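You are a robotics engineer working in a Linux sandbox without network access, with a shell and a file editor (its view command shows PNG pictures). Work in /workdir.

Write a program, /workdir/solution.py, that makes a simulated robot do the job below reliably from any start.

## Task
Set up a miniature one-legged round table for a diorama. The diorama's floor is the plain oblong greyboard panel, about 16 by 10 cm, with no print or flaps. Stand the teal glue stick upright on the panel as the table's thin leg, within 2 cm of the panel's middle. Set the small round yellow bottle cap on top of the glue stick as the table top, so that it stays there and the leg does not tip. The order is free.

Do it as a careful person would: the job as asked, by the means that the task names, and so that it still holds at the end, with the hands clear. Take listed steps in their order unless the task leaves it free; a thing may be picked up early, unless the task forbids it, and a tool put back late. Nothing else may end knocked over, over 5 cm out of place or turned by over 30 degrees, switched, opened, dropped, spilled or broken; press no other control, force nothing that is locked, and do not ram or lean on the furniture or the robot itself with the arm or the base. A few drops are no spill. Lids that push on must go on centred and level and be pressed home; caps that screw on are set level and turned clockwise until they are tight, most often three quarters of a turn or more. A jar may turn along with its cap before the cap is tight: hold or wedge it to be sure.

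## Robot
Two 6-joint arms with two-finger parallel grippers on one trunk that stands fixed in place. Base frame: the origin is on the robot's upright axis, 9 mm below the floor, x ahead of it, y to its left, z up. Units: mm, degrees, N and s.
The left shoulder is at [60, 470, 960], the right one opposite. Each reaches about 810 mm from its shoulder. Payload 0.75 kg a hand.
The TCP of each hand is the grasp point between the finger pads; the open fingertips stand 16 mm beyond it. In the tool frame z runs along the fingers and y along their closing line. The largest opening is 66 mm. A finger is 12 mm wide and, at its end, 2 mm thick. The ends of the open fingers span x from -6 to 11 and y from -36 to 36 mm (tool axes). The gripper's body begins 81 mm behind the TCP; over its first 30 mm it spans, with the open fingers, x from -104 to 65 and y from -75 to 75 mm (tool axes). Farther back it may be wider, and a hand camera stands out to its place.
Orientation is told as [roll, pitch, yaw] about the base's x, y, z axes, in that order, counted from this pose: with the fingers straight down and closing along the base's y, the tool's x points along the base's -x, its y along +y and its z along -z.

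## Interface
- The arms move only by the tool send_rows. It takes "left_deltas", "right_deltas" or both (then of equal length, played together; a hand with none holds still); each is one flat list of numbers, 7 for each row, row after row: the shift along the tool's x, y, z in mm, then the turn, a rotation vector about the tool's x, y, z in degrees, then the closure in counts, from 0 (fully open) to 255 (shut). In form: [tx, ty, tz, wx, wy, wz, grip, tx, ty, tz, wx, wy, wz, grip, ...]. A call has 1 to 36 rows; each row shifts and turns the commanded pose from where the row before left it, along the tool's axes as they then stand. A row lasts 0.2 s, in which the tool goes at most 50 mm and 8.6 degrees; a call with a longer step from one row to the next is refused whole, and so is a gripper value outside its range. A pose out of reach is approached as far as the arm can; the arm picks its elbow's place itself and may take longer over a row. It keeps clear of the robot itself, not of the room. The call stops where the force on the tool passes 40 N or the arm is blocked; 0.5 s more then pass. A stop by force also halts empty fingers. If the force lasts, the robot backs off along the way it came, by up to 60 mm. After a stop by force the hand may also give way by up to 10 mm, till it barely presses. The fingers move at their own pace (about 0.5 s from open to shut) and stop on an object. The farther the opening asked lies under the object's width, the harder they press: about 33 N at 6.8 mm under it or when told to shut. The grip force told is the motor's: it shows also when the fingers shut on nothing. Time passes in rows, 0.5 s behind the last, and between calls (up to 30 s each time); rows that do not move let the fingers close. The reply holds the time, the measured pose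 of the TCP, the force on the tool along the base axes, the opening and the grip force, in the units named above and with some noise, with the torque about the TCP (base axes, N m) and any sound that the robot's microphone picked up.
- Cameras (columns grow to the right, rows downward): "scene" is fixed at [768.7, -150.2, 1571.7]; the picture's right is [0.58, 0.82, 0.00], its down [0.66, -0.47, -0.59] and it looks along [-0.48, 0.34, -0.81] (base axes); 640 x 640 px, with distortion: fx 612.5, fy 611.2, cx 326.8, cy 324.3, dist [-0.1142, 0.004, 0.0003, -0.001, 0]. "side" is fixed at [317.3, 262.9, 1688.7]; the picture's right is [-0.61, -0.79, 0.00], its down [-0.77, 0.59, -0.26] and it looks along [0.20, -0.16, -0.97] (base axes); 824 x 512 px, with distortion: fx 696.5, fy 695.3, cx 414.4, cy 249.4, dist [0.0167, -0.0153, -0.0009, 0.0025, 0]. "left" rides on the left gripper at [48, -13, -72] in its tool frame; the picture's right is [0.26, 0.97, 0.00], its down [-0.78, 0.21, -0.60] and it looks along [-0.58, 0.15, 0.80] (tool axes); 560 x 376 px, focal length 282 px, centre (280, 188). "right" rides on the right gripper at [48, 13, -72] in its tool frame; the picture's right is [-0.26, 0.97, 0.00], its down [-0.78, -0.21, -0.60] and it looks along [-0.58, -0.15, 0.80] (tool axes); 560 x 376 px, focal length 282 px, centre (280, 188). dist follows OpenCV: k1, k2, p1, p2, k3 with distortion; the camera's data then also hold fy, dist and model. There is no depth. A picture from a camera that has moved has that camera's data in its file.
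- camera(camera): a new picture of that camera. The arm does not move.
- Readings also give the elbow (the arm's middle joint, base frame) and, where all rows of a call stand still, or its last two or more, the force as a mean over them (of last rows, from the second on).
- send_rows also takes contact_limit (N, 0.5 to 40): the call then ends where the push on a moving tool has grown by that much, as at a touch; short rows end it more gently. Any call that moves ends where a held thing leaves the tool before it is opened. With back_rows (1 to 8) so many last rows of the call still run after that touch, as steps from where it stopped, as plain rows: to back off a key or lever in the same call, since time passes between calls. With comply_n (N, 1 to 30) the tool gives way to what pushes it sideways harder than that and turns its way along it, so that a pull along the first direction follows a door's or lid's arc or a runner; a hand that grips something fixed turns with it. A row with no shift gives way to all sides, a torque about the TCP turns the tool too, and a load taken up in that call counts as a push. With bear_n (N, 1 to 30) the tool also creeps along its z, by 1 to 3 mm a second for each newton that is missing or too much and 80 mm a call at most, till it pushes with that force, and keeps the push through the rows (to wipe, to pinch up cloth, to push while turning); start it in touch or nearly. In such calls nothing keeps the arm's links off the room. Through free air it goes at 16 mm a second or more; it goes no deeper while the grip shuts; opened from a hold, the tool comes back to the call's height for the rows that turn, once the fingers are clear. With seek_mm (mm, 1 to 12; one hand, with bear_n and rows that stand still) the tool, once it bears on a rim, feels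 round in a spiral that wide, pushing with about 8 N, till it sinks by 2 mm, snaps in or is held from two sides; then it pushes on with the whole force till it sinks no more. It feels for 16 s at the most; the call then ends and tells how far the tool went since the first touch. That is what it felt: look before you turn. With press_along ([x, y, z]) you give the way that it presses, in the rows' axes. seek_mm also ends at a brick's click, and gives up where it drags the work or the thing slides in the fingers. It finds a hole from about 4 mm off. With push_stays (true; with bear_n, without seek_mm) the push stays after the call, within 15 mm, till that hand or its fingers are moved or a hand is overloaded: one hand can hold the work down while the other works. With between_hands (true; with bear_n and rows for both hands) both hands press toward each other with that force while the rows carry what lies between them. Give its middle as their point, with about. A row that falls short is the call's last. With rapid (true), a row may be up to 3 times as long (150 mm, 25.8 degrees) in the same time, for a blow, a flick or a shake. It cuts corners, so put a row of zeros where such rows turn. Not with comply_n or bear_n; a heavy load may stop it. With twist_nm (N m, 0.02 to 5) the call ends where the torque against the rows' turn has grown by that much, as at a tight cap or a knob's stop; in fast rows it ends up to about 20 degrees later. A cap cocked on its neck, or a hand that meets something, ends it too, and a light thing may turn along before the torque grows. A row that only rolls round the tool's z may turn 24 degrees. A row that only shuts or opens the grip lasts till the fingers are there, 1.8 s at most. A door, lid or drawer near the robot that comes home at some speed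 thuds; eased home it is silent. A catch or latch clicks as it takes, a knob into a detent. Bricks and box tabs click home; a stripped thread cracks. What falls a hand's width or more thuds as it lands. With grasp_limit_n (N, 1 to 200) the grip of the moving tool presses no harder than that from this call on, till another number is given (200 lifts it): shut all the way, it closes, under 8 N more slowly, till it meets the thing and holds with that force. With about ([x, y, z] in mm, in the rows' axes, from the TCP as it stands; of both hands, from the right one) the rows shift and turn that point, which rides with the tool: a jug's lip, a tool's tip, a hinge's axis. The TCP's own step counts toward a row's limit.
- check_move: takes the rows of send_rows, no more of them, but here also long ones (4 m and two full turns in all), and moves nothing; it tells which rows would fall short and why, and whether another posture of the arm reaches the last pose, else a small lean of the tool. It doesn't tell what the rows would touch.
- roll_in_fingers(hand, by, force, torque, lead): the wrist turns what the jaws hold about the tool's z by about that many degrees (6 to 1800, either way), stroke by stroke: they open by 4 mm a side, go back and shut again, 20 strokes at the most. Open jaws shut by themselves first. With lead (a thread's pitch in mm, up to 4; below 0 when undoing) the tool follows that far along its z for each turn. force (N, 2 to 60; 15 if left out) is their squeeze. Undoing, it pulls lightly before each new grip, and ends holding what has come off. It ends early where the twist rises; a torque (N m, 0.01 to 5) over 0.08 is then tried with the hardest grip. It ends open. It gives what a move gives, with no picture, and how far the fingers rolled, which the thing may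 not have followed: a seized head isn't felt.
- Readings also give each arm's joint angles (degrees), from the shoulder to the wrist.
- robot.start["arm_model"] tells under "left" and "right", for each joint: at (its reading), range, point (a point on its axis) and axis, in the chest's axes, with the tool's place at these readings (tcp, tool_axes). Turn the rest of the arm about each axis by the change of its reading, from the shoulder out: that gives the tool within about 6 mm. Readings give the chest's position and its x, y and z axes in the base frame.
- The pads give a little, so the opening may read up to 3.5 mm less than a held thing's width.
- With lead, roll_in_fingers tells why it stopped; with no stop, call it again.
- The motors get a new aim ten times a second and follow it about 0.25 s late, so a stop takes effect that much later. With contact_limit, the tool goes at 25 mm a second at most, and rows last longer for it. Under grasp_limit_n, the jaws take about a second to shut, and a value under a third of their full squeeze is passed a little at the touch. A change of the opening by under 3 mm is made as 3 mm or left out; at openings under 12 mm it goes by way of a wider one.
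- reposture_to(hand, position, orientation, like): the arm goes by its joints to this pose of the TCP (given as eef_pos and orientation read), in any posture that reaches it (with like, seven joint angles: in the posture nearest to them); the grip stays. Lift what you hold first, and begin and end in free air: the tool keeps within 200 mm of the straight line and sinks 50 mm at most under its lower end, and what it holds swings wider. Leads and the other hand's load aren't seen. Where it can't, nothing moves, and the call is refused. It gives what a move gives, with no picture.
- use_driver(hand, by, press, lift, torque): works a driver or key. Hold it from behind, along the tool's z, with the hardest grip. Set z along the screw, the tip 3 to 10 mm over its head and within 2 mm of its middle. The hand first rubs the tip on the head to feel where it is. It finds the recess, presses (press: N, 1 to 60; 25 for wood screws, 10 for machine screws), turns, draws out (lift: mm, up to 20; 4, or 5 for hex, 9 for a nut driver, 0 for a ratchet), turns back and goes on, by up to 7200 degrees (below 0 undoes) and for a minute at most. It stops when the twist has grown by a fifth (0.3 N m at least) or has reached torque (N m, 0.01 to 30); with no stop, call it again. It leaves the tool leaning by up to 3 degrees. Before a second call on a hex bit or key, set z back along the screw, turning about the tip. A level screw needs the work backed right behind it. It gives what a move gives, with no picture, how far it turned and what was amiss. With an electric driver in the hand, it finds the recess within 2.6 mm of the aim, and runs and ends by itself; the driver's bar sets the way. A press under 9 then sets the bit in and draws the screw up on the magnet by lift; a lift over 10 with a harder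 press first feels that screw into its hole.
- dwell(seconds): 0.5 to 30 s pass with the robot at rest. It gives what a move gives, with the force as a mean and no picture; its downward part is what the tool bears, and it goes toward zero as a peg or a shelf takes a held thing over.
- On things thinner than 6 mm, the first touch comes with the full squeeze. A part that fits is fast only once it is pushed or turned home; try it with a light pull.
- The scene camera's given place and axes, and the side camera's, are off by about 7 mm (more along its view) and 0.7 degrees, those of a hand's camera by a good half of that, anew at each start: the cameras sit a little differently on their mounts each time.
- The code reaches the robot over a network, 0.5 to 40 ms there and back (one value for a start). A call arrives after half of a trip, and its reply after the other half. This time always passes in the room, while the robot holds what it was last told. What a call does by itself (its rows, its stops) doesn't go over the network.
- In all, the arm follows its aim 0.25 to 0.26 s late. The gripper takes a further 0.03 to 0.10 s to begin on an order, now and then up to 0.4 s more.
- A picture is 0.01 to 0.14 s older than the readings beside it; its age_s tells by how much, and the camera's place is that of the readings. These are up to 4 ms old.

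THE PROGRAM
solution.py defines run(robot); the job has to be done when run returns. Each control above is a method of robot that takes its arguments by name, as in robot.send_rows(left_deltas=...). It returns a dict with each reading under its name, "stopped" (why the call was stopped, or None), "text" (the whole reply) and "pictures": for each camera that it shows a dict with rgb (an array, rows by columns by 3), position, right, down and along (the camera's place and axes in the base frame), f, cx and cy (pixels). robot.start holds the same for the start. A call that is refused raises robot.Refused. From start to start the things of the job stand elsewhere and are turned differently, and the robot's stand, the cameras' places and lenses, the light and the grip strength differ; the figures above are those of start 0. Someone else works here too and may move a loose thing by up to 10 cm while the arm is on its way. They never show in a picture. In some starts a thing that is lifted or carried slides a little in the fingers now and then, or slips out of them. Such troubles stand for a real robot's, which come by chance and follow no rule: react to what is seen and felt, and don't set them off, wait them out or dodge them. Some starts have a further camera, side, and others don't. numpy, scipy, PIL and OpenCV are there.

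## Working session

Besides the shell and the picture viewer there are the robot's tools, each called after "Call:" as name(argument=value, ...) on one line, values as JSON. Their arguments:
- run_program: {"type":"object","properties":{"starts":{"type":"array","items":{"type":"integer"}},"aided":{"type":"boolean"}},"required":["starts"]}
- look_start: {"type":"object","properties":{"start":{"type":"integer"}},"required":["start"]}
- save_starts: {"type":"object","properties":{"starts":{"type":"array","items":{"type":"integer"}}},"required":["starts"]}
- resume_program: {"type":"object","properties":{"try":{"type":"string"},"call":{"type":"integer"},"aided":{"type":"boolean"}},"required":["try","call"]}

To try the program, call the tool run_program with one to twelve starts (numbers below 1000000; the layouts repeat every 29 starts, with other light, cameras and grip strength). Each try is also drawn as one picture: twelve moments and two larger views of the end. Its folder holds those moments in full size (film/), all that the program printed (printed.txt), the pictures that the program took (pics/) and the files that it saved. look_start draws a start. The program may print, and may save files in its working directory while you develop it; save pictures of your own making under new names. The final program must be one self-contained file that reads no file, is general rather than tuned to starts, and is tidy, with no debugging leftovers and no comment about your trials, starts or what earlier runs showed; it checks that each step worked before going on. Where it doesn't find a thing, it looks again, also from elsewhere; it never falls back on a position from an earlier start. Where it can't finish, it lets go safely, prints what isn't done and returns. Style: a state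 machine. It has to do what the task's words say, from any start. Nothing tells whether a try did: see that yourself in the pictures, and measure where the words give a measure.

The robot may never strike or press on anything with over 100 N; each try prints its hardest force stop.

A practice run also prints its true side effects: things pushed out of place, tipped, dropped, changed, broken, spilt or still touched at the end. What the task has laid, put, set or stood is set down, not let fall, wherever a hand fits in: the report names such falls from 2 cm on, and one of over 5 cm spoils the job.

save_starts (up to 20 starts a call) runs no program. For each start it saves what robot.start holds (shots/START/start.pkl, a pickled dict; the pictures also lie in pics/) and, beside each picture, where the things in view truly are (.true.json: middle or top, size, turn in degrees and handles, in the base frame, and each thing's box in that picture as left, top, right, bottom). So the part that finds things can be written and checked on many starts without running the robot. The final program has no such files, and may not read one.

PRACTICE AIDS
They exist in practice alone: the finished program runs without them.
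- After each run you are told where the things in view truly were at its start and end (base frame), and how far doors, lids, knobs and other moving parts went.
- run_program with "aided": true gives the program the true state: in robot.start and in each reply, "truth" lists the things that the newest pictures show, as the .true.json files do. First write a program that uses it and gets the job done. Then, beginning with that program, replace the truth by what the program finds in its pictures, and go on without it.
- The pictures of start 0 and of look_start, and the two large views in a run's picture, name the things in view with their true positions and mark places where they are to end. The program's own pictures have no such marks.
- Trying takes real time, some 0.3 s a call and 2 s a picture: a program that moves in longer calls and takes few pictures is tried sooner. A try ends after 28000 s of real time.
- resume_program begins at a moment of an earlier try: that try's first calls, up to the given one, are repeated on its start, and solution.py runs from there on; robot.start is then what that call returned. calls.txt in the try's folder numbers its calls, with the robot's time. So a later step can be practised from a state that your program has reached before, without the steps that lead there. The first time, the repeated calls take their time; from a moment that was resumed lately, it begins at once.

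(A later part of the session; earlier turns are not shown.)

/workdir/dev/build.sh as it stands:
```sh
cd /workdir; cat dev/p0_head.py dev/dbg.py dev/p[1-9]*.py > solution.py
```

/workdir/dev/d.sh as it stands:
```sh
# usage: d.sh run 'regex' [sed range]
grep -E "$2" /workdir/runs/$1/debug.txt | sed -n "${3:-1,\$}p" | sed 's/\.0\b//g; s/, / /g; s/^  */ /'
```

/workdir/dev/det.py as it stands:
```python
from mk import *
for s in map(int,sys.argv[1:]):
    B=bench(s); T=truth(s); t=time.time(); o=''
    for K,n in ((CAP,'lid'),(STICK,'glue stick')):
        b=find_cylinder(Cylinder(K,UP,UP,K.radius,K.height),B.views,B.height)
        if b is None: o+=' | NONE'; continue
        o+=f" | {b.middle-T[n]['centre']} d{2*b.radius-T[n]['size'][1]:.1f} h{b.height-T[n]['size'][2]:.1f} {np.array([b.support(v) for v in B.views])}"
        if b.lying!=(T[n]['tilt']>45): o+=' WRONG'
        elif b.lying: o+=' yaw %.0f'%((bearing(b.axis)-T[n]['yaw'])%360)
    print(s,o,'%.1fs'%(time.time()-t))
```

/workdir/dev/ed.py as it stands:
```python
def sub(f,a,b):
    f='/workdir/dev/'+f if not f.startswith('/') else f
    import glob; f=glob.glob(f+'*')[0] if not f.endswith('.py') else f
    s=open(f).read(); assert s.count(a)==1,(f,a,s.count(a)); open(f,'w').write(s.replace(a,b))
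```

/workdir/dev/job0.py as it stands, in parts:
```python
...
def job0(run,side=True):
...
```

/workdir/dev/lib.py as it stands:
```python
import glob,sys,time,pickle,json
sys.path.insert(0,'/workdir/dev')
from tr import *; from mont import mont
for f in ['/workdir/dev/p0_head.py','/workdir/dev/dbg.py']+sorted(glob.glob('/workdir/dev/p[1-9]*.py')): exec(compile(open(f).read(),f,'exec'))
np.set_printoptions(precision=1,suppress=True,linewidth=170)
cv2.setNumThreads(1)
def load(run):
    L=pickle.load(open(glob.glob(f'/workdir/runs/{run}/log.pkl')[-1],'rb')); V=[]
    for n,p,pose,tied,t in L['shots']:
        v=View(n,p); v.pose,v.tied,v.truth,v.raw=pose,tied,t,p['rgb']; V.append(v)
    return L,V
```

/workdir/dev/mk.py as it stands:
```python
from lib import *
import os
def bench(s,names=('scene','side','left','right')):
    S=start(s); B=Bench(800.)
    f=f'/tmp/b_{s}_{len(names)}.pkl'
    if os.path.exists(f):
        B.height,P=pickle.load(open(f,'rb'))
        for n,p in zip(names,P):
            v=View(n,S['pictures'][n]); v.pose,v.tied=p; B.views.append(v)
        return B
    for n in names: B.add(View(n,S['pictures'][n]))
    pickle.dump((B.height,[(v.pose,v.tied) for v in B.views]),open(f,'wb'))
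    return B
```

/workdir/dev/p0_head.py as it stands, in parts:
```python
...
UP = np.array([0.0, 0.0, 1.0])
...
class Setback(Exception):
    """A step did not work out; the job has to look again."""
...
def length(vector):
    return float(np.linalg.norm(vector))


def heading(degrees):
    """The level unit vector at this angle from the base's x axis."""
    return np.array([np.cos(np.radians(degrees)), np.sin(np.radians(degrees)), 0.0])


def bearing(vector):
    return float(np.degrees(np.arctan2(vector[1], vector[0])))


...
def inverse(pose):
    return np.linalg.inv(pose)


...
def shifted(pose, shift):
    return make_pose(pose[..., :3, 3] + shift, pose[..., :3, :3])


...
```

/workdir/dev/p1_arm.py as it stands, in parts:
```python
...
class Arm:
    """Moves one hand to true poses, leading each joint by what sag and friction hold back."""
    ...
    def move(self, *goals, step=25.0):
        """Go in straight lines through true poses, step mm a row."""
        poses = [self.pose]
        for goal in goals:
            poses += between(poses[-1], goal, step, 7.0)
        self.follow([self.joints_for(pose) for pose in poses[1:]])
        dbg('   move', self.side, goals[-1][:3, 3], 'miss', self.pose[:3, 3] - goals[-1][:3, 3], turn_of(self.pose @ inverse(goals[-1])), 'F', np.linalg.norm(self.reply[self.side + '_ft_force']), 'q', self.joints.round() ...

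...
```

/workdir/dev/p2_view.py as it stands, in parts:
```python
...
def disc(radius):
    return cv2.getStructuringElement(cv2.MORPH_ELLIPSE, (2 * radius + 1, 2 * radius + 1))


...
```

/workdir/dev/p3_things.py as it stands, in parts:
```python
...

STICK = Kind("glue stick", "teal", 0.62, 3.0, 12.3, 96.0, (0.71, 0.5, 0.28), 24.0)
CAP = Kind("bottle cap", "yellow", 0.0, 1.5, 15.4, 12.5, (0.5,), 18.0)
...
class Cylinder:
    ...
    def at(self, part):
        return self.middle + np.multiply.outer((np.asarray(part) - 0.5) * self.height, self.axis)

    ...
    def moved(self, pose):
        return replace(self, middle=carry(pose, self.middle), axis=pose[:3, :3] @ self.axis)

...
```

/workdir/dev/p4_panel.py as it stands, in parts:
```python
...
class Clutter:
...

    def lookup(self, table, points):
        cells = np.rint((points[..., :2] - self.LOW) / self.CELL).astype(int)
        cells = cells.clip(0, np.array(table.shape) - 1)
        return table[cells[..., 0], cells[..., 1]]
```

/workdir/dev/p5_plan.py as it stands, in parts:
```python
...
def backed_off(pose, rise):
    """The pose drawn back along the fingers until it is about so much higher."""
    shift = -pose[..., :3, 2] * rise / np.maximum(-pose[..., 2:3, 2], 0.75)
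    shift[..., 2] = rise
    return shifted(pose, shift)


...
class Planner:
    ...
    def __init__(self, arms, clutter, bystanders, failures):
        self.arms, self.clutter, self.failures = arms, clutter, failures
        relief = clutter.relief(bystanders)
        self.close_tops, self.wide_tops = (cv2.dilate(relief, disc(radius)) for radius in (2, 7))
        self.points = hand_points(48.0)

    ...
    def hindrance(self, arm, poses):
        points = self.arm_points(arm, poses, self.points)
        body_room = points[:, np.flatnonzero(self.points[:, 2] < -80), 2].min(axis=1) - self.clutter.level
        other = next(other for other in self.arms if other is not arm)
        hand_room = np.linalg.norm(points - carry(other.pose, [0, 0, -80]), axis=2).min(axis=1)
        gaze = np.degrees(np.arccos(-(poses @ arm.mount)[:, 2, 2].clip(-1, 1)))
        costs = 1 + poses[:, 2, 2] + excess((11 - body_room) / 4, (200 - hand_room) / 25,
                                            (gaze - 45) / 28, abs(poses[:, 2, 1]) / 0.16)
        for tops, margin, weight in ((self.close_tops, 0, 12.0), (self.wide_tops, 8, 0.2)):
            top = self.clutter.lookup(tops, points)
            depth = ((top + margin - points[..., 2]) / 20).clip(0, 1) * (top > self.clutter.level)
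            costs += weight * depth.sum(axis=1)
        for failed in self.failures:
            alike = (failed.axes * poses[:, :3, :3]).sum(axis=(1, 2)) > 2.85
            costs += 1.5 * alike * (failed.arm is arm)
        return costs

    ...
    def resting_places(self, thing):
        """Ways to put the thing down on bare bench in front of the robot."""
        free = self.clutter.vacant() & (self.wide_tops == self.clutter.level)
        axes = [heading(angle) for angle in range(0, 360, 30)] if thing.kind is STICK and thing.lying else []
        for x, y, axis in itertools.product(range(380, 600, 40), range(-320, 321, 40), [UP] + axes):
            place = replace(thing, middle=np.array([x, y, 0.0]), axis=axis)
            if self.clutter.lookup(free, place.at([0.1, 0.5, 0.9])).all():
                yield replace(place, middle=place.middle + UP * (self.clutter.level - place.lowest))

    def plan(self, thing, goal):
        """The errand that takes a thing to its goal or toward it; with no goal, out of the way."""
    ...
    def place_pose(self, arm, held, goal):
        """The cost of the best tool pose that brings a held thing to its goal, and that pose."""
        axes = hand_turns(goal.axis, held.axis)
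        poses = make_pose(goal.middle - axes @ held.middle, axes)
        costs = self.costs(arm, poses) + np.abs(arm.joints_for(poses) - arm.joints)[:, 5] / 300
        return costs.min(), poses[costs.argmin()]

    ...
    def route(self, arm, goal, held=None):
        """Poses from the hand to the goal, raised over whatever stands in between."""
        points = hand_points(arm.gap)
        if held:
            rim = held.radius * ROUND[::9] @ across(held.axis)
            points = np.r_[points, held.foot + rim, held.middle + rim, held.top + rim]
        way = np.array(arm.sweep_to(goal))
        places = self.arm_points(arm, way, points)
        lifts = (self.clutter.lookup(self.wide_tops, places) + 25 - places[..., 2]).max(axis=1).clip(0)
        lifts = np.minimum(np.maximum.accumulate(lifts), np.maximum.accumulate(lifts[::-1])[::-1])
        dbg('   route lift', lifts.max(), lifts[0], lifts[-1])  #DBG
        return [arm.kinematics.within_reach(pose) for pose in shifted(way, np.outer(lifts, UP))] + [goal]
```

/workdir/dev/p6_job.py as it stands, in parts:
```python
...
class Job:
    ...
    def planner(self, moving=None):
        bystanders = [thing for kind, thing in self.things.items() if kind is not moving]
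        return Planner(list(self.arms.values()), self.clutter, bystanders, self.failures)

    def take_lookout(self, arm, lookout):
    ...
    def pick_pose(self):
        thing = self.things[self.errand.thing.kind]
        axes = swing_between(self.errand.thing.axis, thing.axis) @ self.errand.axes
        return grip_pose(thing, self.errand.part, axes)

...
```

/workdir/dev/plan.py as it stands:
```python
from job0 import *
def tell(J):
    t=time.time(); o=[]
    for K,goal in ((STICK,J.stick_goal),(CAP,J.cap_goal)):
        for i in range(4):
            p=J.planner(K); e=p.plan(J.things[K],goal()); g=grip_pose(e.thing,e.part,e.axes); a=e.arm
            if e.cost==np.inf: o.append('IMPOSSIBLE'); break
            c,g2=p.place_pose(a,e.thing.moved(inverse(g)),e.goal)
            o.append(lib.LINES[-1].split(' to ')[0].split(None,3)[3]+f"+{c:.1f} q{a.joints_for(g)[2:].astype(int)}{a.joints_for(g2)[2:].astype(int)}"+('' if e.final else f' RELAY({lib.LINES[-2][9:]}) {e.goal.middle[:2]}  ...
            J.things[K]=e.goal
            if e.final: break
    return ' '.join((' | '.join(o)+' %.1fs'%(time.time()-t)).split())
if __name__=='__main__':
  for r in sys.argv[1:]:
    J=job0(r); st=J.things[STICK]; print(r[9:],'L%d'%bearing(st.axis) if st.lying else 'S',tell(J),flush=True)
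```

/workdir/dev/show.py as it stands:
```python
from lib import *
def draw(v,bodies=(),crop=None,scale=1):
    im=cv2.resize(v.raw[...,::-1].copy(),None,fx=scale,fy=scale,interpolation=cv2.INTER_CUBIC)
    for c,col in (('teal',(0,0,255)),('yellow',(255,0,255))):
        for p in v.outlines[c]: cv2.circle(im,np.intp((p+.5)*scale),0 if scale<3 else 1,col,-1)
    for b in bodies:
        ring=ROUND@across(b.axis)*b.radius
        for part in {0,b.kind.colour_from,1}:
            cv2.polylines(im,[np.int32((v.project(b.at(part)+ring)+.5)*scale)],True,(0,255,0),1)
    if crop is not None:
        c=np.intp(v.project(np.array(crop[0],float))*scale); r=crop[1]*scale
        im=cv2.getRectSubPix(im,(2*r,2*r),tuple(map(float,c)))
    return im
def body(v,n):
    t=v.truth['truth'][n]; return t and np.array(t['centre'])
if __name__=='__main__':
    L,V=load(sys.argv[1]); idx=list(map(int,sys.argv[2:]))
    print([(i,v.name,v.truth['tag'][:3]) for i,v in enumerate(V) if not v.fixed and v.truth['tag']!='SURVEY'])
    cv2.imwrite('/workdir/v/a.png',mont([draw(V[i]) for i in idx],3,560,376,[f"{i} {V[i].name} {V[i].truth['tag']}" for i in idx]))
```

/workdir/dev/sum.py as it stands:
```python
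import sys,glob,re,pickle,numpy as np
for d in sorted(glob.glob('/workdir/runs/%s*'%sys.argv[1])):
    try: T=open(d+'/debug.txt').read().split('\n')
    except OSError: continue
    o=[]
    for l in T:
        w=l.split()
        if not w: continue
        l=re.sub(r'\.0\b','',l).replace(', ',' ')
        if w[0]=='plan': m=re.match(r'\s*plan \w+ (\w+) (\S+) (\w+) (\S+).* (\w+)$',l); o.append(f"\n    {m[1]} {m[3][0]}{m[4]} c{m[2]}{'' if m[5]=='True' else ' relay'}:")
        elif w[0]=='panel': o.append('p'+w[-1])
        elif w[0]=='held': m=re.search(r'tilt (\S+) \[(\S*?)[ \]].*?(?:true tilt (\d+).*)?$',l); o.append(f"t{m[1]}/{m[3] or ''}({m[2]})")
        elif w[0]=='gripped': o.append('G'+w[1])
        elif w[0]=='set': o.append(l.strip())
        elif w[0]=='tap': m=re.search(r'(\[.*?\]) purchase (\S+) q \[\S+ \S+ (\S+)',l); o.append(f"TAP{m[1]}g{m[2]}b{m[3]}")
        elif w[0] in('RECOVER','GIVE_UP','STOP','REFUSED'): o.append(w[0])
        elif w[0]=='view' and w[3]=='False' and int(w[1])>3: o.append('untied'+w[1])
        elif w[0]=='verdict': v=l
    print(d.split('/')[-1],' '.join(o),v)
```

View /workdir/v/a.png

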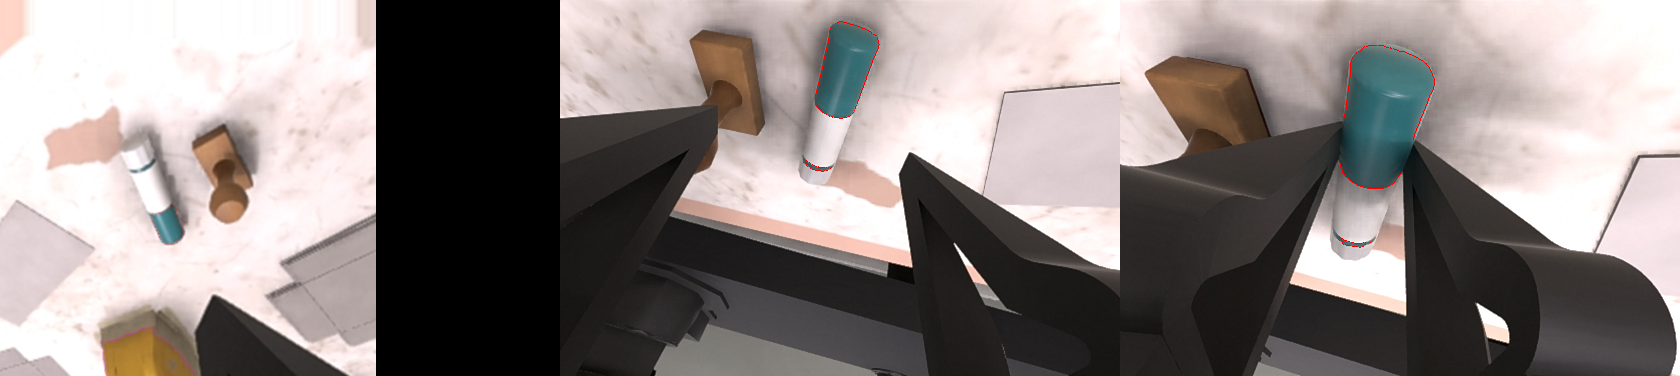

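```bash
cd /workdir/dev && export OMP_NUM_THREADS=1 && python - <<'E'
from ed import sub
sub('p3',"(0.71, 0.5, 0.28)","(0.71, 0.5, 0.26, 0.86)")
sub('p5','''        self.close_tops, self.wide_tops = (cv2.dilate(relief, disc(radius)) for radius in (2, 7))
''','''        self.wide_tops = cv2.dilate(relief, disc(7))
        self.shells = [(cv2.erode(relief, disc(2)), 25.0), (relief, 10.0), (cv2.dilate(relief, disc(2)), 5.0),
                       (cv2.dilate(relief, disc(4)) + 5, 1.5), (self.wide_tops + 10, 0.7)]
''')
sub('p5','''        for tops, margin, weight in ((self.close_tops, 0, 12.0), (self.wide_tops, 8, 0.2)):
            top = self.clutter.lookup(tops, points)
            depth = ((top + margin - points[..., 2]) / 20).clip(0, 1) * (top > self.clutter.level)
            costs += weight * depth.sum(axis=1)
''','''        cells = self.clutter.cells(points)
        for shell, weight in self.shells:
            depths = (shell[cells] - points[..., 2]) * (shell[cells] > self.clutter.level + 11)
            costs += weight * np.sqrt(np.sqrt(((depths / 20).clip(0, 1) ** 4).sum(axis=1)))
''')
sub('p5',"if self.clutter.lookup(free, place.at([0.1, 0.5, 0.9])).all():","if free[self.clutter.cells(place.at([0.1, 0.5, 0.9]))].all():")
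sub('p5',"self.clutter.lookup(self.wide_tops, places)","self.wide_tops[self.clutter.cells(places)]")
sub('p4','''    def lookup(self, table, points):
        cells = np.rint((points[..., :2] - self.LOW) / self.CELL).astype(int)
        cells = cells.clip(0, np.array(table.shape) - 1)
        return table[cells[..., 0], cells[..., 1]]
''','''    def cells(self, points):
        """The rows and the columns of the cells under these points."""
        cells = np.rint((points[..., :2] - self.LOW) / self.CELL).astype(int)
        cells = cells.clip(0, np.array(self.heights.shape) - 1)
        return cells[..., 0], cells[..., 1]
''')
E
(python plan.py 021_start95 021_start107 020_start78 021_start86 020_start74 019_start71 & python plan.py  021_start83 008_start62 008_start63 021_start84 008_start65 019_start68 >/tmp/o; wait; cat /tmp/o); python det.py $(seq 0 39) | grep -c "NONE\|WRONG"
```

```text
95 L29 8.3 left 105@0.26 1.8+0.2 q[ 55 14 56 -85][ 65 -13 54 51] RELAY(inf 221) [420. 40.] -90 | 2.2 right -52.5@0.71 1.5+0.9 q[ 63 41 40 -72][ 66 -49 84 -57] | 0.9 right 15@0.5 0.1+0.8 q[ 98 -13 37 43][ 80 4 54 -16] 2.3s
107 L-5 15.5 left -75@0.86 8.7+0.3 q[ 45 3 91 155][ 63 8 51 -30] RELAY(33.7 106) [420. 0.] 150 | 2.2 left -60@0.71 0.8+1.6 q[ 74 25 32 -47][58 66 68 69] | 5.6 right 7.5@0.5 0.0+0.1 q[72 0 53 0][63 1 57 -7] RELAY(6.3 36) [380. -40.] 0 | 1.3 left 22.5@0.5 0.3+1.0 q[59 -1 43 3][56 -4 55 10] 2.1s
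78 L-5 19.6 left -82.5@0.86 12.8+0.1 q[ 56 6 79 154][71 -5 56 43] RELAY(34.9 148) [380. 40.] 90 | 2.3 left -60@0.71 0.9+1.6 q[ 85 -37 36 73][58 66 68 69] | 5.6 right 7.5@0.5 0.0+0.1 q[72 0 53 0][63 1 57 -7] RELAY(6.3 39) [380. -40.] 0 | 1.3 left 22.5@0.5 0.3+1.0 q[59 -1 43 3][56 -4 55 10] 2.6s
86 L50 11.9 right 127.5@0.26 2.6+2.3 q[ 42 6 34 -10][ 81 40 67 -123] RELAY(inf 193) [ 420. -200.] 120 | 2.7 right -52.5@0.71 1.7+1.2 q[ 72 -34 76 128][ 65 -59 64 -72] | 1.1 right 15@0.5 0.1+1.1 q[ 78 -13 47 49][54 2 64 -9] 2.1s
74 S 2.1 left -45@0.71 0.6+1.9 q[67 49 68 70][ 49 23 28 147] | 5.9 right 45@0.5 2.5+3.5 q[ 58 -52 58 102][46 -4 31 6] 0.6s
71 S 0.4 left 15@0.71 0.2+0.2 q[ 55 4 58 -18][56 0 57 2] | 9.5 right 37.5@0.5 2.1+1.5 q[46 -2 30 3][ 64 40 34 -66] RELAY(10.8 36) [460. 0.] 0 | 1.8 left -30@0.5 0.7+1.4 q[ 53 29 47 116][ 60 29 58 110] 0.6s
83 L-15 14.4 left -120@0.26 3.3+0.9 q[ 42 8 40 145][ 64 -34 49 -100] RELAY(inf 132) [500. 80.] -90 | 6.5 right -52.5@0.71 5.4+1.3 q[ 35 29 43 -64][ 55 -57 66 -76] | 1.3 right 22.5@0.5 0.3+1.1 q[75 -3 34 7][ 56 4 54 -10] 2.5s
62 L-26 7.2 left 90@0.71 0.0+0.6 q[ 65 0 64 -13][ 68 0 62 103] RELAY(inf 208) [420. 120.] -150 | 2.9 left -52.5@0.71 1.7+1.4 q[ 74 42 63 -113][56 60 53 84] | 7.2 right -22.5@0.5 0.2+0.6 q[ 62 -24 66 -78][ 59 -24 58 -100] RELAY(15.5 45) [420. -40.] 0 | 2.3 left 30@0.5 0.7+1.6 q[60 5 33 -9][52 -1 47 2] 3.7s
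63 L-30 8.9 left 97.5@0.26 0.0+1.9 q[ 73 2 53 -17][52 -5 59 79] RELAY(inf 184) [460. 40.] -120 | 3.1 right -60@0.71 0.7+2.6 q[ 58 8 35 -15][ 52 -70 28 -94] | 6.9 right 45@0.5 2.5+4.5 q[ 73 38 81 -133][39 -5 36 7] 2.9s
84 L169 2.8 left -60@0.71 1.4+1.5 q[100 41 23 -67][63 65 71 65] | 4.2 right 37.5@0.5 1.7+2.7 q[ 67 -40 69 115][ 47 6 42 -10] 0.1s
65 L170 2.8 left -60@0.71 1.4+1.5 q[ 91 27 22 -43][62 65 70 66] | 4.5 right 37.5@0.5 1.5+3.2 q[ 53 -15 28 22][43 -3 43 5] 0.1s
68 L135 2.9 left -60@0.71 1.9+1.1 q[ 95 -33 19 51][70 54 87 50] | 2.0 left -30@0.5 1.1+1.1 q[ 49 22 43 134][71 30 76 69] 0.1s
0
```

```bash
cd /workdir/dev && export OMP_NUM_THREADS=1 && cat > fuzz.py <<'E'
# random placements, ideal arms: are the planned motions feasible?
from job0 import *
import copy,collections
rng=np.random.default_rng(int(sys.argv[1])); worst=[0]
def send(self,poses,**o): pass
Arm.send=send; old=Arm.follow
def follow(self,path):
    old(self,path); worst[0]=max(worst[0],np.abs(np.diff([self.joints]+list(path),axis=0)).max()); self.joints=path[-1]
Arm.follow=follow
N=collections.Counter()
for r in sys.argv[2:]:
  J0=job0(r); T0=dict(J0.things); P0=J0.panel; h=J0.bench.height; J=J0; Q={n:a.joints for n,a in J.arms.items()}
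  tops=cv2.dilate(J.clutter.heights,disc(6))
  def jog(): return heading(rng.uniform(0,360))*rng.uniform(0,100)
  for k in range(14):
    while 1:
        J.panel=replace(P0,middle=P0.middle+jog()*(k%3==0)); s=T0[STICK]; c=replace(T0[CAP],middle=T0[CAP].middle+jog())
        m=(s.middle if k%2 else P0.middle)+jog(); s=replace(s,middle=np.r_[m[:2],h+s.radius],axis=heading(rng.uniform(0,360)))
        pts=np.array([s.foot,s.top,c.middle,J.panel.middle]); cells=J.clutter.cells(pts)
        if not tops[cells].any() and not J.clutter.off_bench[cells].any() and length(c.middle-s.middle)>80 and length(c.middle-J.panel.middle)>60: break
    J.things={STICK:s,CAP:c}; o=[]; bad=False
    for n,a in J.arms.items(): a.joints=Q[n]
    try:
      for K,goal in ((STICK,J.stick_goal),(CAP,J.cap_goal)):
        for i in range(5):
            st='look'
            for a in J.arms.values(): J.take_lookout(a,J.LOOKOUTS[0])
            p=J.planner(K); e=J.errand=p.plan(J.things[K],goal()); a=e.arm; worst[0]=0; o.append('%s%.0f'%(K.name[0],e.cost))
            if e.cost==np.inf: raise Setback('IMPOSSIBLE')
            g=J.pick_pose(); st='to pick'; a.move(*J.planner().route(a,backed_off(g,70))); a.move(g); st='lift'; a.move(shifted(g,UP*28)); held=e.thing.moved(inverse(g)); q1=a.joints
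            g2=p.place_pose(a,held,e.goal)[1]; g3=shifted(g2,UP*28)
            if e.final and K is CAP: pd=(g3@a.mount)[:3,1]*[1,1,0]; g3=shifted(g3,38*pd*length(pd)**2)
            st='carry'; a.move(*p.route(a,shifted(g3,UP*10),held),g3); a.move(g2); q2=a.joints; st='off'; a.move(backed_off(g2,70)); J.things[K]=e.goal
            st='look'; J.take_lookout(a,J.LOOKOUTS[0])
            if worst[0]>35: o.append('JUMP%.0f %s %s'%(worst[0],q1[2:].astype(int),q2[2:].astype(int))); bad=True
            bad|=e.cost>25 or i>2
            if e.final: break
    except Setback as x: o.append(st+': '+str(x)[:14]); bad=True
    N[bad]+=1
    if bad: print(r[9:],s.middle[:2].round(),'%.0f'%bearing(s.axis),'cap',c.middle[:2].round(),'pan',J.panel.middle[:2].round(),*o,flush=True)
print(N)
E
(python fuzz.py 1 021_start95 021_start83 020_start74 019_start71 & python fuzz.py 2 021_start86 008_start63 021_start81 020_start79 >/tmp/o; wait; cat /tmp/o)
```

```text
83 [666.  35.] -77 cap [ 525. -288.] pan [497. -71.] ginf look: IMPOSSIBLE
71 [555. 179.] 113 cap [616.  61.] pan [527.  99.] g3 b27
71 [690. 305.] -105 cap [563.  53.] pan [513. 116.] ginf look: IMPOSSIBLE
Counter({False: 53, True: 3})
Counter({False: 56})
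```

```bash
cd /workdir && sh dev/build.sh && python -c "import solution"
```

```text
(no output)
```

Call:
run_program(starts=[112,113,115,124,136,120])

```text
start 112: the program ran to its end; ended at 365 s after 205 calls; force stops 0; side effects: none; picture: runs/022_start112/film.png
truly, at the start (base frame, mm): glue stick middle [589.0, 19.0, 813.0], turned 74.0 degrees; greyboard panel middle [497.0, -71.0, 802.0], turned 175.0 degrees; lid middle [566.0, -241.0, 807.0], turned 87.0 degrees; water bottle middle [593.0, 512.0, 907.0], turned 42.0 degrees; grey cord middle [646.0, -379.0, 803.0]; blank wall middle [699.0, -96.0, 802.0], turned to 0.0 degrees (shut 0.0, open 90.0)
truly, at the end (base frame, mm): glue stick middle [499.0, -72.0, 852.0], turned 69.0 degrees; greyboard panel middle [497.0, -71.0, 802.0], turned 175.0 degrees; lid middle [500.0, -71.0, 897.0], turned 107.0 degrees; water bottle middle [593.0, 512.0, 907.0], turned 42.0 degrees; long lilac cover middle [568.0, -642.0, 980.0], turned 129.0 degrees; long lilac cover middle [565.0, -634.0, 953.0], turned 129.0 degrees; long lilac cover middle [564.0, -638.0, 960.0], turned 130.0 degrees; long lilac cover middle [566.0, -638.0, 963.0], turned 129.0 degrees; long lilac cover middle [568.0, -642.0, 975.0], turned 129.0 degrees; long lilac cover middle [568.0, -641.0, 970.0], turned 129.0 degrees; long lilac cover middle [565.0, -632.0, 946.0], turned 129.0 degrees; long lilac cover middle [565.0, -633.0, 948.0], turned 129.0 degrees; long lilac cover middle [569.0, -644.0, 977.0], turned 129.0 degrees; long lilac cover middle [564.0, -636.0, 951.0], turned 129.0 degrees; long lilac cover middle [563.0, -629.0, 936.0], turned 129.0 degrees; long lilac cover middle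 [570.0, -645.0, 982.0], turned 129.0 degrees
truly, parts that move: blank wall turns from 0 (shut) to 90 (open) degrees: 0 at the start, 0 to 0 on the way, 0 at the end; blank wall turns from 0 (shut) to 90 (open) degrees: 0 at the start, 0 to 0 on the way, 0 at the end; tape roll turns from 0 (shut) to 360 (open) degrees: 0 at the start, 0 to 0 on the way, 0 at the end; blank wall turns from 0 (shut) to 90 (open) degrees: 0 at the start, 0 to 0 on the way, 0 at the end; blank wall turns from 0 (shut) to 90 (open) degrees: 0 at the start, 0 to 0 on the way, 0 at the end; blank wall turns from 0 (shut) to 90 (open) degrees: 0 at the start, 0 to 0 on the way, 0 at the end; blank wall turns from 0 (shut) to 90 (open) degrees: 0 at the start, 0 to 0 on the way, 0 at the end; blank wall turns from 0 (shut) to 90 (open) degrees: 0 at the start, 0 to 0 on the way, 0 at the end
Setback in GRASP: the left arm was stopped (stopped in row 5 (left hand): the held thing left the tool; the commanded pose is now the measured one)
Setback in GRASP: the left arm was stopped (stopped in row 5 (left hand): the held thing left the tool; the commanded pose is now the measured one)
Done: the stick stands 1 mm from the panel's middle with the cap on top.

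start 113: the program ran to its end; ended at 165 s after 110 calls; force stops 0; side effects: none; picture: runs/022_start113/film.png
truly, at the start (base frame, mm): glue stick middle [470.0, 190.0, 807.0], turned -100.0 degrees; greyboard panel middle [450.0, 68.0, 796.0], turned 80.0 degrees; lid middle [490.0, -199.0, 801.0], turned 89.0 degrees; lot stamp middle [559.0, 250.0, 832.0], turned 179.0 degrees; water bottle middle [545.0, 392.0, 901.0], turned 117.0 degrees; blank wall middle [616.0, -82.0, 796.0], turned to 0.0 degrees (shut 0.0, open 90.0); tape roll middle [714.0, 120.0, 867.0], turned to 0.0 degrees (shut 0.0, open 360.0); grey cord middle [541.0, -362.0, 797.0]; blank wall middle [656.0, 351.0, 796.0], turned to 0.0 degrees (shut 0.0, open 90.0); blank wall middle [657.0, 351.0, 797.0], turned to 0.0 degrees (shut 0.0, open 90.0); blank wall middle [658.0, 356.0, 799.0], turned to 0.0 degrees (shut 0.0, open 90.0); blank wall middle [659.0, 357.0, 800.0], turned to 0.0 degrees (shut 0.0, open 90.0); blank wall middle [674.0, -156.0, 796.0], turned to 0.0 degrees (shut 0.0, open 90.0); greyboard blank middle [682.0, -91.0, 796.0], turned 83.0 degrees; blank wall middle [730.0, 297.0, 799.0], turned to 0.0 degrees (shut 0.0, open 90.0); blank wall middle [729.0, 293.0, 796.0], turned to 0.0 degrees (shut 0.0, open 90.0)
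truly, at the end (base frame, mm): glue stick middle [452.0, 66.0, 849.0], turned 109.0 degrees; greyboard panel middle [450.0, 68.0, 796.0], turned 80.0 degrees; lid middle [451.0, 64.0, 898.0], turned -172.0 degrees; lot stamp middle [559.0, 250.0, 832.0], turned 179.0 degrees; water bottle middle [545.0, 392.0, 901.0], turned 117.0 degrees
truly, parts that move: blank wall turns from 0 (shut) to 90 (open) degrees: 0 at the start, 0 to 0 on the way, 0 at the end; tape roll turns from 0 (shut) to 360 (open) degrees: 0 at the start, 0 to 0 on the way, 0 at the end; blank wall turns from 0 (shut) to 90 (open) degrees: 0 at the start, 0 to 0 on the way, 0 at the end; blank wall turns from 0 (shut) to 90 (open) degrees: 0 at the start, 0 to 0 on the way, 0 at the end; blank wall turns from 0 (shut) to 90 (open) degrees: 0 at the start, 0 to 0 on the way, 0 at the end; blank wall turns from 0 (shut) to 90 (open) degrees: 0 at the start, 0 to 0 on the way, 0 at the end; blank wall turns from 0 (shut) to 90 (open) degrees: 0 at the start, 0 to 0 on the way, 0 at the end; blank wall turns from 0 (shut) to 90 (open) degrees: 0 at the start, 0 to 0 on the way, 0 at the end
Done: the stick stands 2 mm from the panel's middle with the cap on top.

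start 115: the program ran to its end; ended at 202 s after 141 calls; force stops 0; side effects: none; picture: runs/022_start115/film.png
truly, at the start (base frame, mm): glue stick middle [556.0, 43.0, 821.0], turned 141.0 degrees; greyboard panel middle [411.0, -26.0, 810.0], turned 50.0 degrees; lid middle [510.0, -237.0, 816.0], turned 85.0 degrees; lot stamp middle [607.0, 206.0, 847.0], turned 175.0 degrees; blank wall middle [644.0, -131.0, 810.0], turned to 0.0 degrees (shut 0.0, open 90.0); tape roll middle [754.0, 65.0, 881.0], turned to 0.0 degrees (shut 0.0, open 360.0); grey cord middle [545.0, -409.0, 811.0]
truly, at the end (base frame, mm): glue stick middle [411.0, -26.0, 859.0], turned -150.0 degrees; greyboard panel middle [411.0, -26.0, 810.0], turned 50.0 degrees; lid middle [411.0, -27.0, 903.0], turned 176.0 degrees; grey cord middle [545.0, -409.0, 811.0]; water bottle middle [615.0, 440.0, 916.0], turned -122.0 degrees; long lilac cover middle [498.0, -674.0, 988.0], turned 127.0 degrees; long lilac cover middle [495.0, -665.0, 961.0], turned 127.0 degrees; long lilac cover middle [494.0, -670.0, 968.0], turned 128.0 degrees; long lilac cover middle [496.0, -670.0, 971.0], turned 127.0 degrees; long lilac cover middle [499.0, -674.0, 983.0], turned 128.0 degrees; long lilac cover middle [498.0, -673.0, 978.0], turned 128.0 degrees; long lilac cover middle [495.0, -664.0, 954.0], turned 128.0 degrees; long lilac cover middle [495.0, -665.0, 956.0], turned 128.0 degrees; long lilac cover middle [494.0, -660.0, 944.0], turned 127.0 degrees; long lilac cover middle [499.0, -676.0, 985.0], turned 127.0 degrees; long lilac cover middle [500.0, -677.0, 990.0], turned 128.0 degrees
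truly, parts that move: blank wall turns from 0 (shut) to 90 (open) degrees: 0 at the start, 0 to 0 on the way, 0 at the end; tape roll turns from 0 (shut) to 360 (open) degrees: 0 at the start, 0 to 0 on the way, 0 at the end; blank wall turns from 0 (shut) to 90 (open) degrees: 0 at the start, 0 to 0 on the way, 0 at the end; blank wall turns from 0 (shut) to 90 (open) degrees: 0 at the start, 0 to 0 on the way, 0 at the end; blank wall turns from 0 (shut) to 90 (open) degrees: 0 at the start, 0 to 0 on the way, 0 at the end; blank wall turns from 0 (shut) to 90 (open) degrees: 0 at the start, 0 to 0 on the way, 0 at the end; blank wall turns from 0 (shut) to 90 (open) degrees: 0 at the start, 0 to 0 on the way, 0 at the end; blank wall turns from 0 (shut) to 90 (open) degrees: 0 at the start, 0 to 0 on the way, 0 at the end
Done: the stick stands 1 mm from the panel's middle with the cap on top.

start 124: the program ran to its end; ended at 246 s after 158 calls; force stops 0; side effects: none; picture: runs/022_start124/film.png
truly, at the start (base frame, mm): glue stick middle [503.0, 80.0, 817.0], turned 119.0 degrees; greyboard panel middle [447.0, -178.0, 807.0], turned -155.0 degrees; lid middle [473.0, -326.0, 812.0], turned 83.0 degrees; grey cord middle [523.0, -449.0, 808.0]; tape dispenser middle [694.0, -341.0, 853.0], turned -1.0 degrees; water bottle middle [505.0, 291.0, 912.0], turned 49.0 degrees; lot stamp middle [584.0, 114.0, 843.0], turned 173.0 degrees; blank wall middle [669.0, -228.0, 807.0], turned to 0.0 degrees (shut 0.0, open 90.0); long lilac cover middle [449.0, -660.0, 901.0], turned 126.0 degrees; long lilac cover middle [451.0, -653.0, 881.0], turned 126.0 degrees; long lilac cover middle [449.0, -660.0, 898.0], turned 126.0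 degrees; blank wall middle [619.0, -149.0, 807.0], turned to 0.0 degrees (shut 0.0, open 90.0); long lilac cover middle [449.0, -657.0, 889.0], turned 126.0 degrees; long lilac cover middle [448.0, -653.0, 879.0], turned 126.0 degrees; long lilac cover middle [449.0, -666.0, 915.0], turned 126.0 degrees; long lilac cover middle [452.0, -649.0, 869.0], turned 126.0 degrees
truly, at the end (base frame, mm): glue stick middle [446.0, -179.0, 854.0], turned -27.0 degrees; greyboard panel middle [447.0, -178.0, 807.0], turned -155.0 degrees; lid middle [445.0, -179.0, 897.0], turned 100.0 degrees; water bottle middle [505.0, 291.0, 912.0], turned 49.0 degrees; grey cord middle [523.0, -449.0, 808.0]; long lilac cover middle [457.0, -687.0, 985.0], turned 126.0 degrees; long lilac cover middle [454.0, -678.0, 958.0], turned 126.0 degrees; long lilac cover middle [455.0, -683.0, 968.0], turned 126.0 degrees; long lilac cover middle [453.0, -683.0, 965.0], turned 126.0 degrees; long lilac cover middle [457.0, -687.0, 980.0], turned 126.0 degrees; long lilac cover middle [456.0, -686.0, 975.0], turned 126.0 degrees; long lilac cover middle [454.0, -677.0, 951.0], turned 126.0 degrees; long lilac cover middle [454.0, -678.0, 953.0], turned 126.0 degrees; long lilac cover middle [453.0, -673.0, 941.0], turned 125.0 degrees; long lilac cover middle [458.0, -684.0, 970.0], turned 126.0 degrees; long lilac cover middle [458.0, -689.0, 982.0], turned 125.0 degrees
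truly, parts that move: blank wall turns from 0 (shut) to 90 (open) degrees: 0 at the start, 0 to 0 on the way, 0 at the end; blank wall turns from 0 (shut) to 90 (open) degrees: 0 at the start, 0 to 0 on the way, 0 at the end; tape roll turns from 0 (shut) to 360 (open) degrees: 0 at the start, 0 to 0 on the way, 0 at the end; blank wall turns from 0 (shut) to 90 (open) degrees: 0 at the start, 0 to 0 on the way, 0 at the end; blank wall turns from 0 (shut) to 90 (open) degrees: 0 at the start, 0 to 0 on the way, 0 at the end; blank wall turns from 0 (shut) to 90 (open) degrees: 0 at the start, 0 to 0 on the way, 0 at the end; blank wall turns from 0 (shut) to 90 (open) degrees: 0 at the start, 0 to 0 on the way, 0 at the end; blank wall turns from 0 (shut) to 90 (open) degrees: 0 at the start, 0 to 0 on the way, 0 at the end
Setback in APPROACH: the glue stick is not seen where it was
Setback in GRASP: the right arm was stopped (stopped in row 5 (right hand): the held thing left the tool; the commanded pose is now the measured one)
Done: the stick stands 1 mm from the panel's middle with the cap on top.

start 136: the program ran to its end; ended at 396 s after 214 calls; force stops 0; side effects: none; picture: runs/022_start136/film.png
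truly, at the start (base frame, mm): glue stick middle [467.0, 250.0, 815.0], turned 85.0 degrees; greyboard panel middle [495.0, 76.0, 805.0], turned 113.0 degrees; lid middle [449.0, -144.0, 810.0], turned 95.0 degrees; lot stamp middle [469.0, 310.0, 841.0], turned -175.0 degrees; blank wall middle [608.0, 374.0, 806.0], turned to 0.0 degrees (shut 0.0, open 90.0); blank wall middle [607.0, 373.0, 804.0], turned to 0.0 degrees (shut 0.0, open 90.0); blank wall middle [610.0, 380.0, 809.0], turned to 0.0 degrees (shut 0.0, open 90.0); blank wall middle [609.0, 379.0, 807.0], turned to 0.0 degrees (shut 0.0, open 90.0); tape roll middle [691.0, 150.0, 876.0], turned to 0.0 degrees (shut 0.0, open 360.0); blank wall middle [687.0, 328.0, 807.0], turned to 0.0 degrees (shut 0.0, open 90.0); blank wall middle [689.0, 330.0, 809.0], turned to 0.0 degrees (shut 0.0, open 90.0); blank wall middle [687.0, 324.0, 804.0], turned to 0.0 degrees (shut 0.0, open 90.0); blank wall middle [689.0, 326.0, 806.0], turned to 0.0 degrees (shut 0.0, open 90.0); greyboard blank middle [673.0, 392.0, 807.0], turned 102.0 degrees; greyboard blank middle [674.0, 394.0, 809.0], turned 103.0 degrees; water bottle middle [368.0, 589.0, 910.0], turned -27.0 degrees
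truly, at the end (base frame, mm): glue stick middle [496.0, 77.0, 857.0], turned -93.0 degrees; greyboard panel middle [495.0, 76.0, 805.0], turned 113.0 degrees; lid middle [496.0, 76.0, 904.0], turned 127.0 degrees; lot stamp middle [469.0, 310.0, 841.0], turned -175.0 degrees; water bottle middle [368.0, 589.0, 910.0], turned -27.0 degrees; grey cord middle [530.0, -321.0, 806.0]; long lilac cover middle [569.0, -624.0, 985.0], turned 138.0 degrees
truly, parts that move: blank wall turns from 0 (shut) to 90 (open) degrees: 0 at the start, 0 to 0 on the way, 0 at the end; blank wall turns from 0 (shut) to 90 (open) degrees: 0 at the start, 0 to 0 on the way, 0 at the end; blank wall turns from 0 (shut) to 90 (open) degrees: 0 at the start, 0 to 0 on the way, 0 at the end; blank wall turns from 0 (shut) to 90 (open) degrees: 0 at the start, 0 to 0 on the way, 0 at the end; tape roll turns from 0 (shut) to 360 (open) degrees: 0 at the start, 0 to 0 on the way, 0 at the end; blank wall turns from 0 (shut) to 90 (open) degrees: 0 at the start, 0 to 0 on the way, 0 at the end; blank wall turns from 0 (shut) to 90 (open) degrees: 0 at the start, 0 to 0 on the way, 0 at the end; blank wall turns from 0 (shut) to 90 (open) degrees: 0 at the start, 0 to 0 on the way, 0 at the end
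Setback in CARRY: the left arm was stopped (stopped in row 23 (left hand): the held thing left the tool; the commanded pose is now the measured one)
Done: the stick stands 2 mm from the panel's middle with the cap on top.

start 120: the program ran to its end; ended at 297 s after 213 calls; force stops 0; side effects: none; picture: runs/022_start120/film.png
truly, at the start (base frame, mm): glue stick middle [426.0, 151.0, 815.0], turned 63.0 degrees; greyboard panel middle [551.0, 79.0, 804.0], turned 78.0 degrees; lid middle [503.0, -196.0, 810.0], turned 93.0 degrees; grey cord middle [528.0, -359.0, 805.0]; blank wall middle [620.0, -60.0, 804.0], turned to 0.0 degrees (shut 0.0, open 90.0); lot stamp middle [540.0, 256.0, 841.0], turned -177.0 degrees; blank wall middle [683.0, -130.0, 804.0], turned to 0.0 degrees (shut 0.0, open 90.0); greyboard blank middle [686.0, -64.0, 804.0], turned 87.0 degrees; blank wall middle [690.0, 2.0, 804.0], turned to 0.0 degrees (shut 0.0, open 90.0); tape dispenser middle [726.0, -238.0, 850.0], turned 9.0 degrees
truly, at the end (base frame, mm): glue stick middle [550.0, 77.0, 853.0], turned -52.0 degrees; greyboard panel middle [551.0, 79.0, 804.0], turned 78.0 degrees; lid middle [551.0, 77.0, 898.0], turned 113.0 degrees; water bottle middle [502.0, 489.0, 910.0], turned 20.0 degrees; lot stamp middle [540.0, 256.0, 841.0], turned -177.0 degrees; grey cord middle [528.0, -359.0, 805.0]; long lilac cover middle [549.0, -618.0, 982.0], turned 135.0 degrees; long lilac cover middle [544.0, -609.0, 955.0], turned 135.0 degrees; long lilac cover middle [544.0, -614.0, 962.0], turned 136.0 degrees; long lilac cover middle [549.0, -617.0, 977.0], turned 135.0 degrees; long lilac cover middle [546.0, -614.0, 965.0], turned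 135.0 degrees; long lilac cover middle [548.0, -616.0, 972.0], turned 135.0 degrees; long lilac cover middle [551.0, -620.0, 984.0], turned 135.0 degrees; long lilac cover middle [550.0, -619.0, 979.0], turned 135.0 degrees; long lilac cover middle [544.0, -608.0, 948.0], turned 135.0 degrees; long lilac cover middle [544.0, -609.0, 950.0], turned 135.0 degrees
truly, parts that move: blank wall turns from 0 (shut) to 90 (open) degrees: 0 at the start, 0 to 0 on the way, 0 at the end; blank wall turns from 0 (shut) to 90 (open) degrees: 0 at the start, 0 to 0 on the way, 0 at the end; blank wall turns from 0 (shut) to 90 (open) degrees: 0 at the start, 0 to 0 on the way, 0 at the end; blank wall turns from 0 (shut) to 90 (open) degrees: 0 at the start, 0 to 0 on the way, 0 at the end; tape roll turns from 0 (shut) to 360 (open) degrees: 0 at the start, 0 to 0 on the way, 0 at the end; blank wall turns from 0 (shut) to 90 (open) degrees: 0 at the start, 0 to 0 on the way, 0 at the end; blank wall turns from 0 (shut) to 90 (open) degrees: 0 at the start, 0 to 0 on the way, 0 at the end; blank wall turns from 0 (shut) to 90 (open) degrees: 0 at the start, 0 to 0 on the way, 0 at the end
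Setback in APPROACH: the glue stick is not seen where it was
Done: the stick stands 1 mm from the panel's middle with the cap on top.
```

```bash
cd /workdir; python dev/sum.py 022 | cut -c1-420; for s in 112 124; do echo == $s; sh dev/d.sh 022_start$s '^  stick|close|gripped|in hand|STOP|plan' 1,22 | cut -c1-120; done
```

```text
022_start112 p0.69 
    stick l-120@0.26 c13.8 relay: p1.01 
    stick l-120@0.26 c13.7 relay: p1.03 
    stick l-120@0.26 c11.7 relay: G22.4 t90.8/(0.7) t90.3/(0.7) set [-0.1 0.2 0.3] p1.01 
    stick l97.5@0.26 c10.9 relay: G22.7 STOP RECOVER p1.03 
    stick l-82.5@0.26 c11.6 relay: G22.7 STOP RECOVER p0.97 
    stick l75@0.26 c10.1 relay: G22.7 t89/(0.9) t89.8/(0.9) set [1.2 -0.6 1.1] p1.01 
    stick l-60@0.71 c2.8: G22.7 t1.7/(0.5) p0.14 t0.7/(0.5) set [0.1 -0 -1.6] p0.56 
    cap r22.5@0.5 c1.3: G30.8 t0.1/(0.7) t0.4/(0.7) TAP[-0.5 -0.5 -6.2]g9.9b54 t1.2/(0.7) p0.44   verdict 1.2 [-0.2 0.9 -4.3] 1.7
022_start113 p0.57 
    stick l-60@0.71 c2.9: G22.8 t1.3/(0.9) p0.48 t0.6/(0.8) set [-1.6 -0.4 -2.4] p0.34 
    cap r37.5@0.5 c4.3: G30.8 t0.2/(0.7) t0.4/(0.7) TAP[-0.6 -1.4 -4.7]g11.8b44 t0.7/(0.7) p0.13 p0.25   verdict 1.9 [-0.8 -1.5 -7.1] 1
022_start115 p0.63 
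    stick r127.5@0.26 c11.8 relay: G22.1 t90.4/(0.3) t90.4/(0.3) set [2.3 0.2 -0.3] p1.18 
    stick r-52.5@0.71 c2.7: G21.9 t1.1/(0.9) p0.40 t0.4/(0.9) set [0.1 -0.7 -0.3] p0.70 
    cap r15@0.5 c1.2: G30.6 t0.6/(0.7) t0.1/(0.7) TAP[-0.2 0 -5]g10.1b52 t1.3/(0.7) p0.77   verdict 1 [-1 -1.4 -4.5] 2.3
022_start120 p1.17 
    stick l90@0.71 c7.2 relay: G23.4 t90.5/(0.6) t90.1/(0.6) set [0.4 0 1.2] p1.44 
    stick l-52.5@0.71 c2.9: RECOVER p1.54 
    stick l-52.5@0.71 c2.9: G23.1 t0.7/(0.7) p0.76 t0.3/(0.7) set [-0.5 -1.2 1.5] p0.99 
    cap r-22.5@0.5 c7.1 relay: G30.9 t0.3/(0.8) t0.5/(0.8) set [-0.3 0.3 0.3] p1.01 
    cap l-30@0.5 c2: G30.9 t0.9/(0.8) t0.1/(0.9) TAP[0.2 -0.4 -5.2]g8.8b50 t0.8/(0.9) p0.99   verdict 1.3 [0.1 -0.5 -5.1] 1
022_start124 p0.95 
    stick l-112.5@0.26 c8.4 relay: RECOVER p1.15 
    stick l105@0.26 c8.2 relay: G21.6 t91/(0.6) t90.3/(0.6) set [-0.6 -0.1 -1.1] p1.20 
    stick r-52.5@0.71 c2.3: G21.8 STOP RECOVER p1.19 
    stick r-52.5@0.71 c3.8: G21.8 t0.9/(0.6) p0.23 t0.3/(0.6) set [0.1 0.9 0.8] p0.62 
    cap r15@0.5 c1.7: G30.6 t0.6/(0.8) t0.7/(0.7) TAP[0.2 0.6 -5.3]g8.8b79 t1.4/(0.7) p0.58   verdict 0.5 [-0.7 -0.2 -4.7] 1
022_start136 p0.83 
    stick l-82.5@0.86 c19.1 relay: p1.12 
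    stick l-75@0.86 c12.6 relay: p1.13 
    stick l-75@0.86 c12.5 relay: p1.15 
    stick l90@0.86 c11.8 relay: G22.1 t90.3/(0.6) t90/(0.6) set [-0.7 -0.4 -3.1] p1.52 
    stick l97.5@0.26 c13.3 relay: p1.52 
    stick l90@0.26 c11.7 relay: G22.4 STOP RECOVER p1.09 
    stick r-52.5@0.71 c2.7: G22.4 t0.8/(0.7) p0.58 t0.1/(0.8) set [-0.3 -0.5 1.2] p0.59 
    cap r7.5@0.5 c5.6 relay: G30.7 t0.6/(0.7) t0.6/(0.7) set [0.5 1 1.1] p0.57 
    cap l22.5@0.5 c1.3: G30.9 t0.9/(0.3) t0.7/(0.4) TAP[-0.3 0.9 -4.5]g9.9b54 t1.2/(0.5) p0.51   verdict 2.4 [0.4 0.1 -4.7] 1.3
== 112
 stick [585.7 17.9 823.4] tilt 90 d 23.3 h 95.8 sup [0.9 0.4 0.7 0.8] 
 plan glue stick 13.8 left -120@0.26 2.9 to ([500 80 823] -90) False
 stick [585.7 18 823] tilt 90 d 23.3 h 96.2 sup [0.9 0.4 0.7 0.8 0.9 0 0 0.8] 
 plan glue stick 13.7 left -120@0.26 2.9 to ([500 80 823] -90) False
 stick [585.9 18.3 822.2] tilt 90 d 23.2 h 96.3 sup [0.9 0.4 0.7 0.8 0.9 0 0 0.8 0.9 0.5 0.5 0.8] 
 plan glue stick 11.7 left -120@0.26 2.9 to ([500 280 822] 60) False
 close [585.6 18.2 822] tilt 90 d 22.8 h 97.2 sup [0.8 0.4 0.7 0.8 0.8 0 0 0.8 0.8 0.6 0.5 0.8 0.5]
 close [585.6 18.2 821.9] tilt 90 d 22.6 h 97.6 sup [0.8 0.4 0.7 0.8 0.8 0 0 0.8 0.8 0.6 0.5 0.8 0.5 0.5]
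 gripped 22.4 [1 0.7 -1.8]
 in hand [21.1 0.6 21.8] [585.4 18.4 822.3] tilt 90 d 22.6 h 97.6 sup [0.5]
 stick [499.1 281.6 821.1] tilt 90 d 22.6 h 97.6 sup [0.8 0.9 -0.2 0.7] 
 plan glue stick 10.9 left 97.5@0.26 1.5 to ([500 80 821] -120) False
 close [499.3 281.9 821.1] tilt 90 d 22.6 h 97.5 sup [0.8 0.9 -0.2 0.7 0.8]
 close [499.3 282.1 821.1] tilt 90 d 22.7 h 97.5 sup [0.7 0.9 -0.2 0.7 0.8 0.7]
 gripped 22.7 [-0.7 -0.9 -1.5]
 in hand [-20.9 -0.3 9.7] [498.3 281.1 822.2] tilt 90 d 22.7 h 97.5 sup [0.7]
STOP clock: 147.6
 stick [495.9 280.9 821.2] tilt 90 d 22.7 h 97.4 sup [0.8 0.9 -0.2 0.8] 
 plan glue stick 11.6 left -82.5@0.26 2.9 to ([500 120 821] 120) False
 close [496 280.5 821.2] tilt 90 d 22.7 h 97.4 sup [0.8 0.9 -0.2 0.8 0.5]
 close [495.9 280.4 821.2] tilt 90 d 22.8 h 97.5 sup [0.7 0.9 -0.2 0.8 0.5 0.5]
 gripped 22.7 [0.9 -0.2 -0.5]
== 124
 stick [504.4 81.7 816.3] tilt 90 d 22.6 h 92.5 sup [0.9 0.6 0.5 0.9] 
 plan glue stick 8.4 left -112.5@0.26 1.5 to ([420 40 816] -90) False
 close [504.2 82.1 816.3] tilt 90 d 22.5 h 92.4 sup [0.9 0.6 0.5 0.9 0]
 stick [504.6 81.8 816.4] tilt 90 d 22.5 h 92.2 sup [0.9 0.7 0.5 1] 
 plan glue stick 8.2 left 105@0.26 1.6 to ([420 40 816] -90) False
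 close [504.6 81.8 816.3] tilt 90 d 22.3 h 92.7 sup [0.9 0.7 0.5 1 0.7]
 close [504.9 81.8 816.3] tilt 90 d 22.3 h 92.4 sup [0.9 0.7 0.5 1 0.7 0.6]
 gripped 21.6 [-0.2 -0.2 -1.5]
 in hand [-20.6 0.5 17.7] [506.4 82.6 815.4] tilt 90 d 22.3 h 92.4 sup [0.5]
 stick [419.5 41.2 816.5] tilt 90 d 22.3 h 92.3 sup [0.7 0.6 0 0.9] 
 plan glue stick 2.3 right -52.5@0.71 1.5 to ([449 -176 853] 0) True
 close [420.2 41.1 816.5] tilt 90 d 22.3 h 92.4 sup [0.7 0.6 0 0.8 1]
 close [420.4 41.2 816.5] tilt 90 d 22.4 h 92.5 sup [0.7 0.6 0 0.8 1 1]
 gripped 21.8 [0.2 -0.2 1.5]
 in hand [-11.5 -0.5 22] [420.8 40.7 817.4] tilt 90 d 22.4 h 92.5 sup [0.9]
STOP clock: 118.3
 stick [435.8 37 816.6] tilt 90 d 22.4 h 92.4 sup [0.7 0.6 0 0.9] 
 plan glue stick 3.8 right -52.5@0.71 2.9 to ([449 -176 853] 0) True
 close [436.4 36.9 816.6] tilt 90 d 22.4 h 92.4 sup [0.7 0.6 0 0.9 1]
 close [436.5 37 816.6] tilt 90 d 22.4 h 92.5 sup [0.7 0.6 0 0.9 1 1]
 gripped 21.8 [0.4 -0.6 0.4]
 in hand [-13 -0.1 20.9] [437.1 36.7 817.7] tilt 90 d 22.4 h 92.5 sup [0.8]
```

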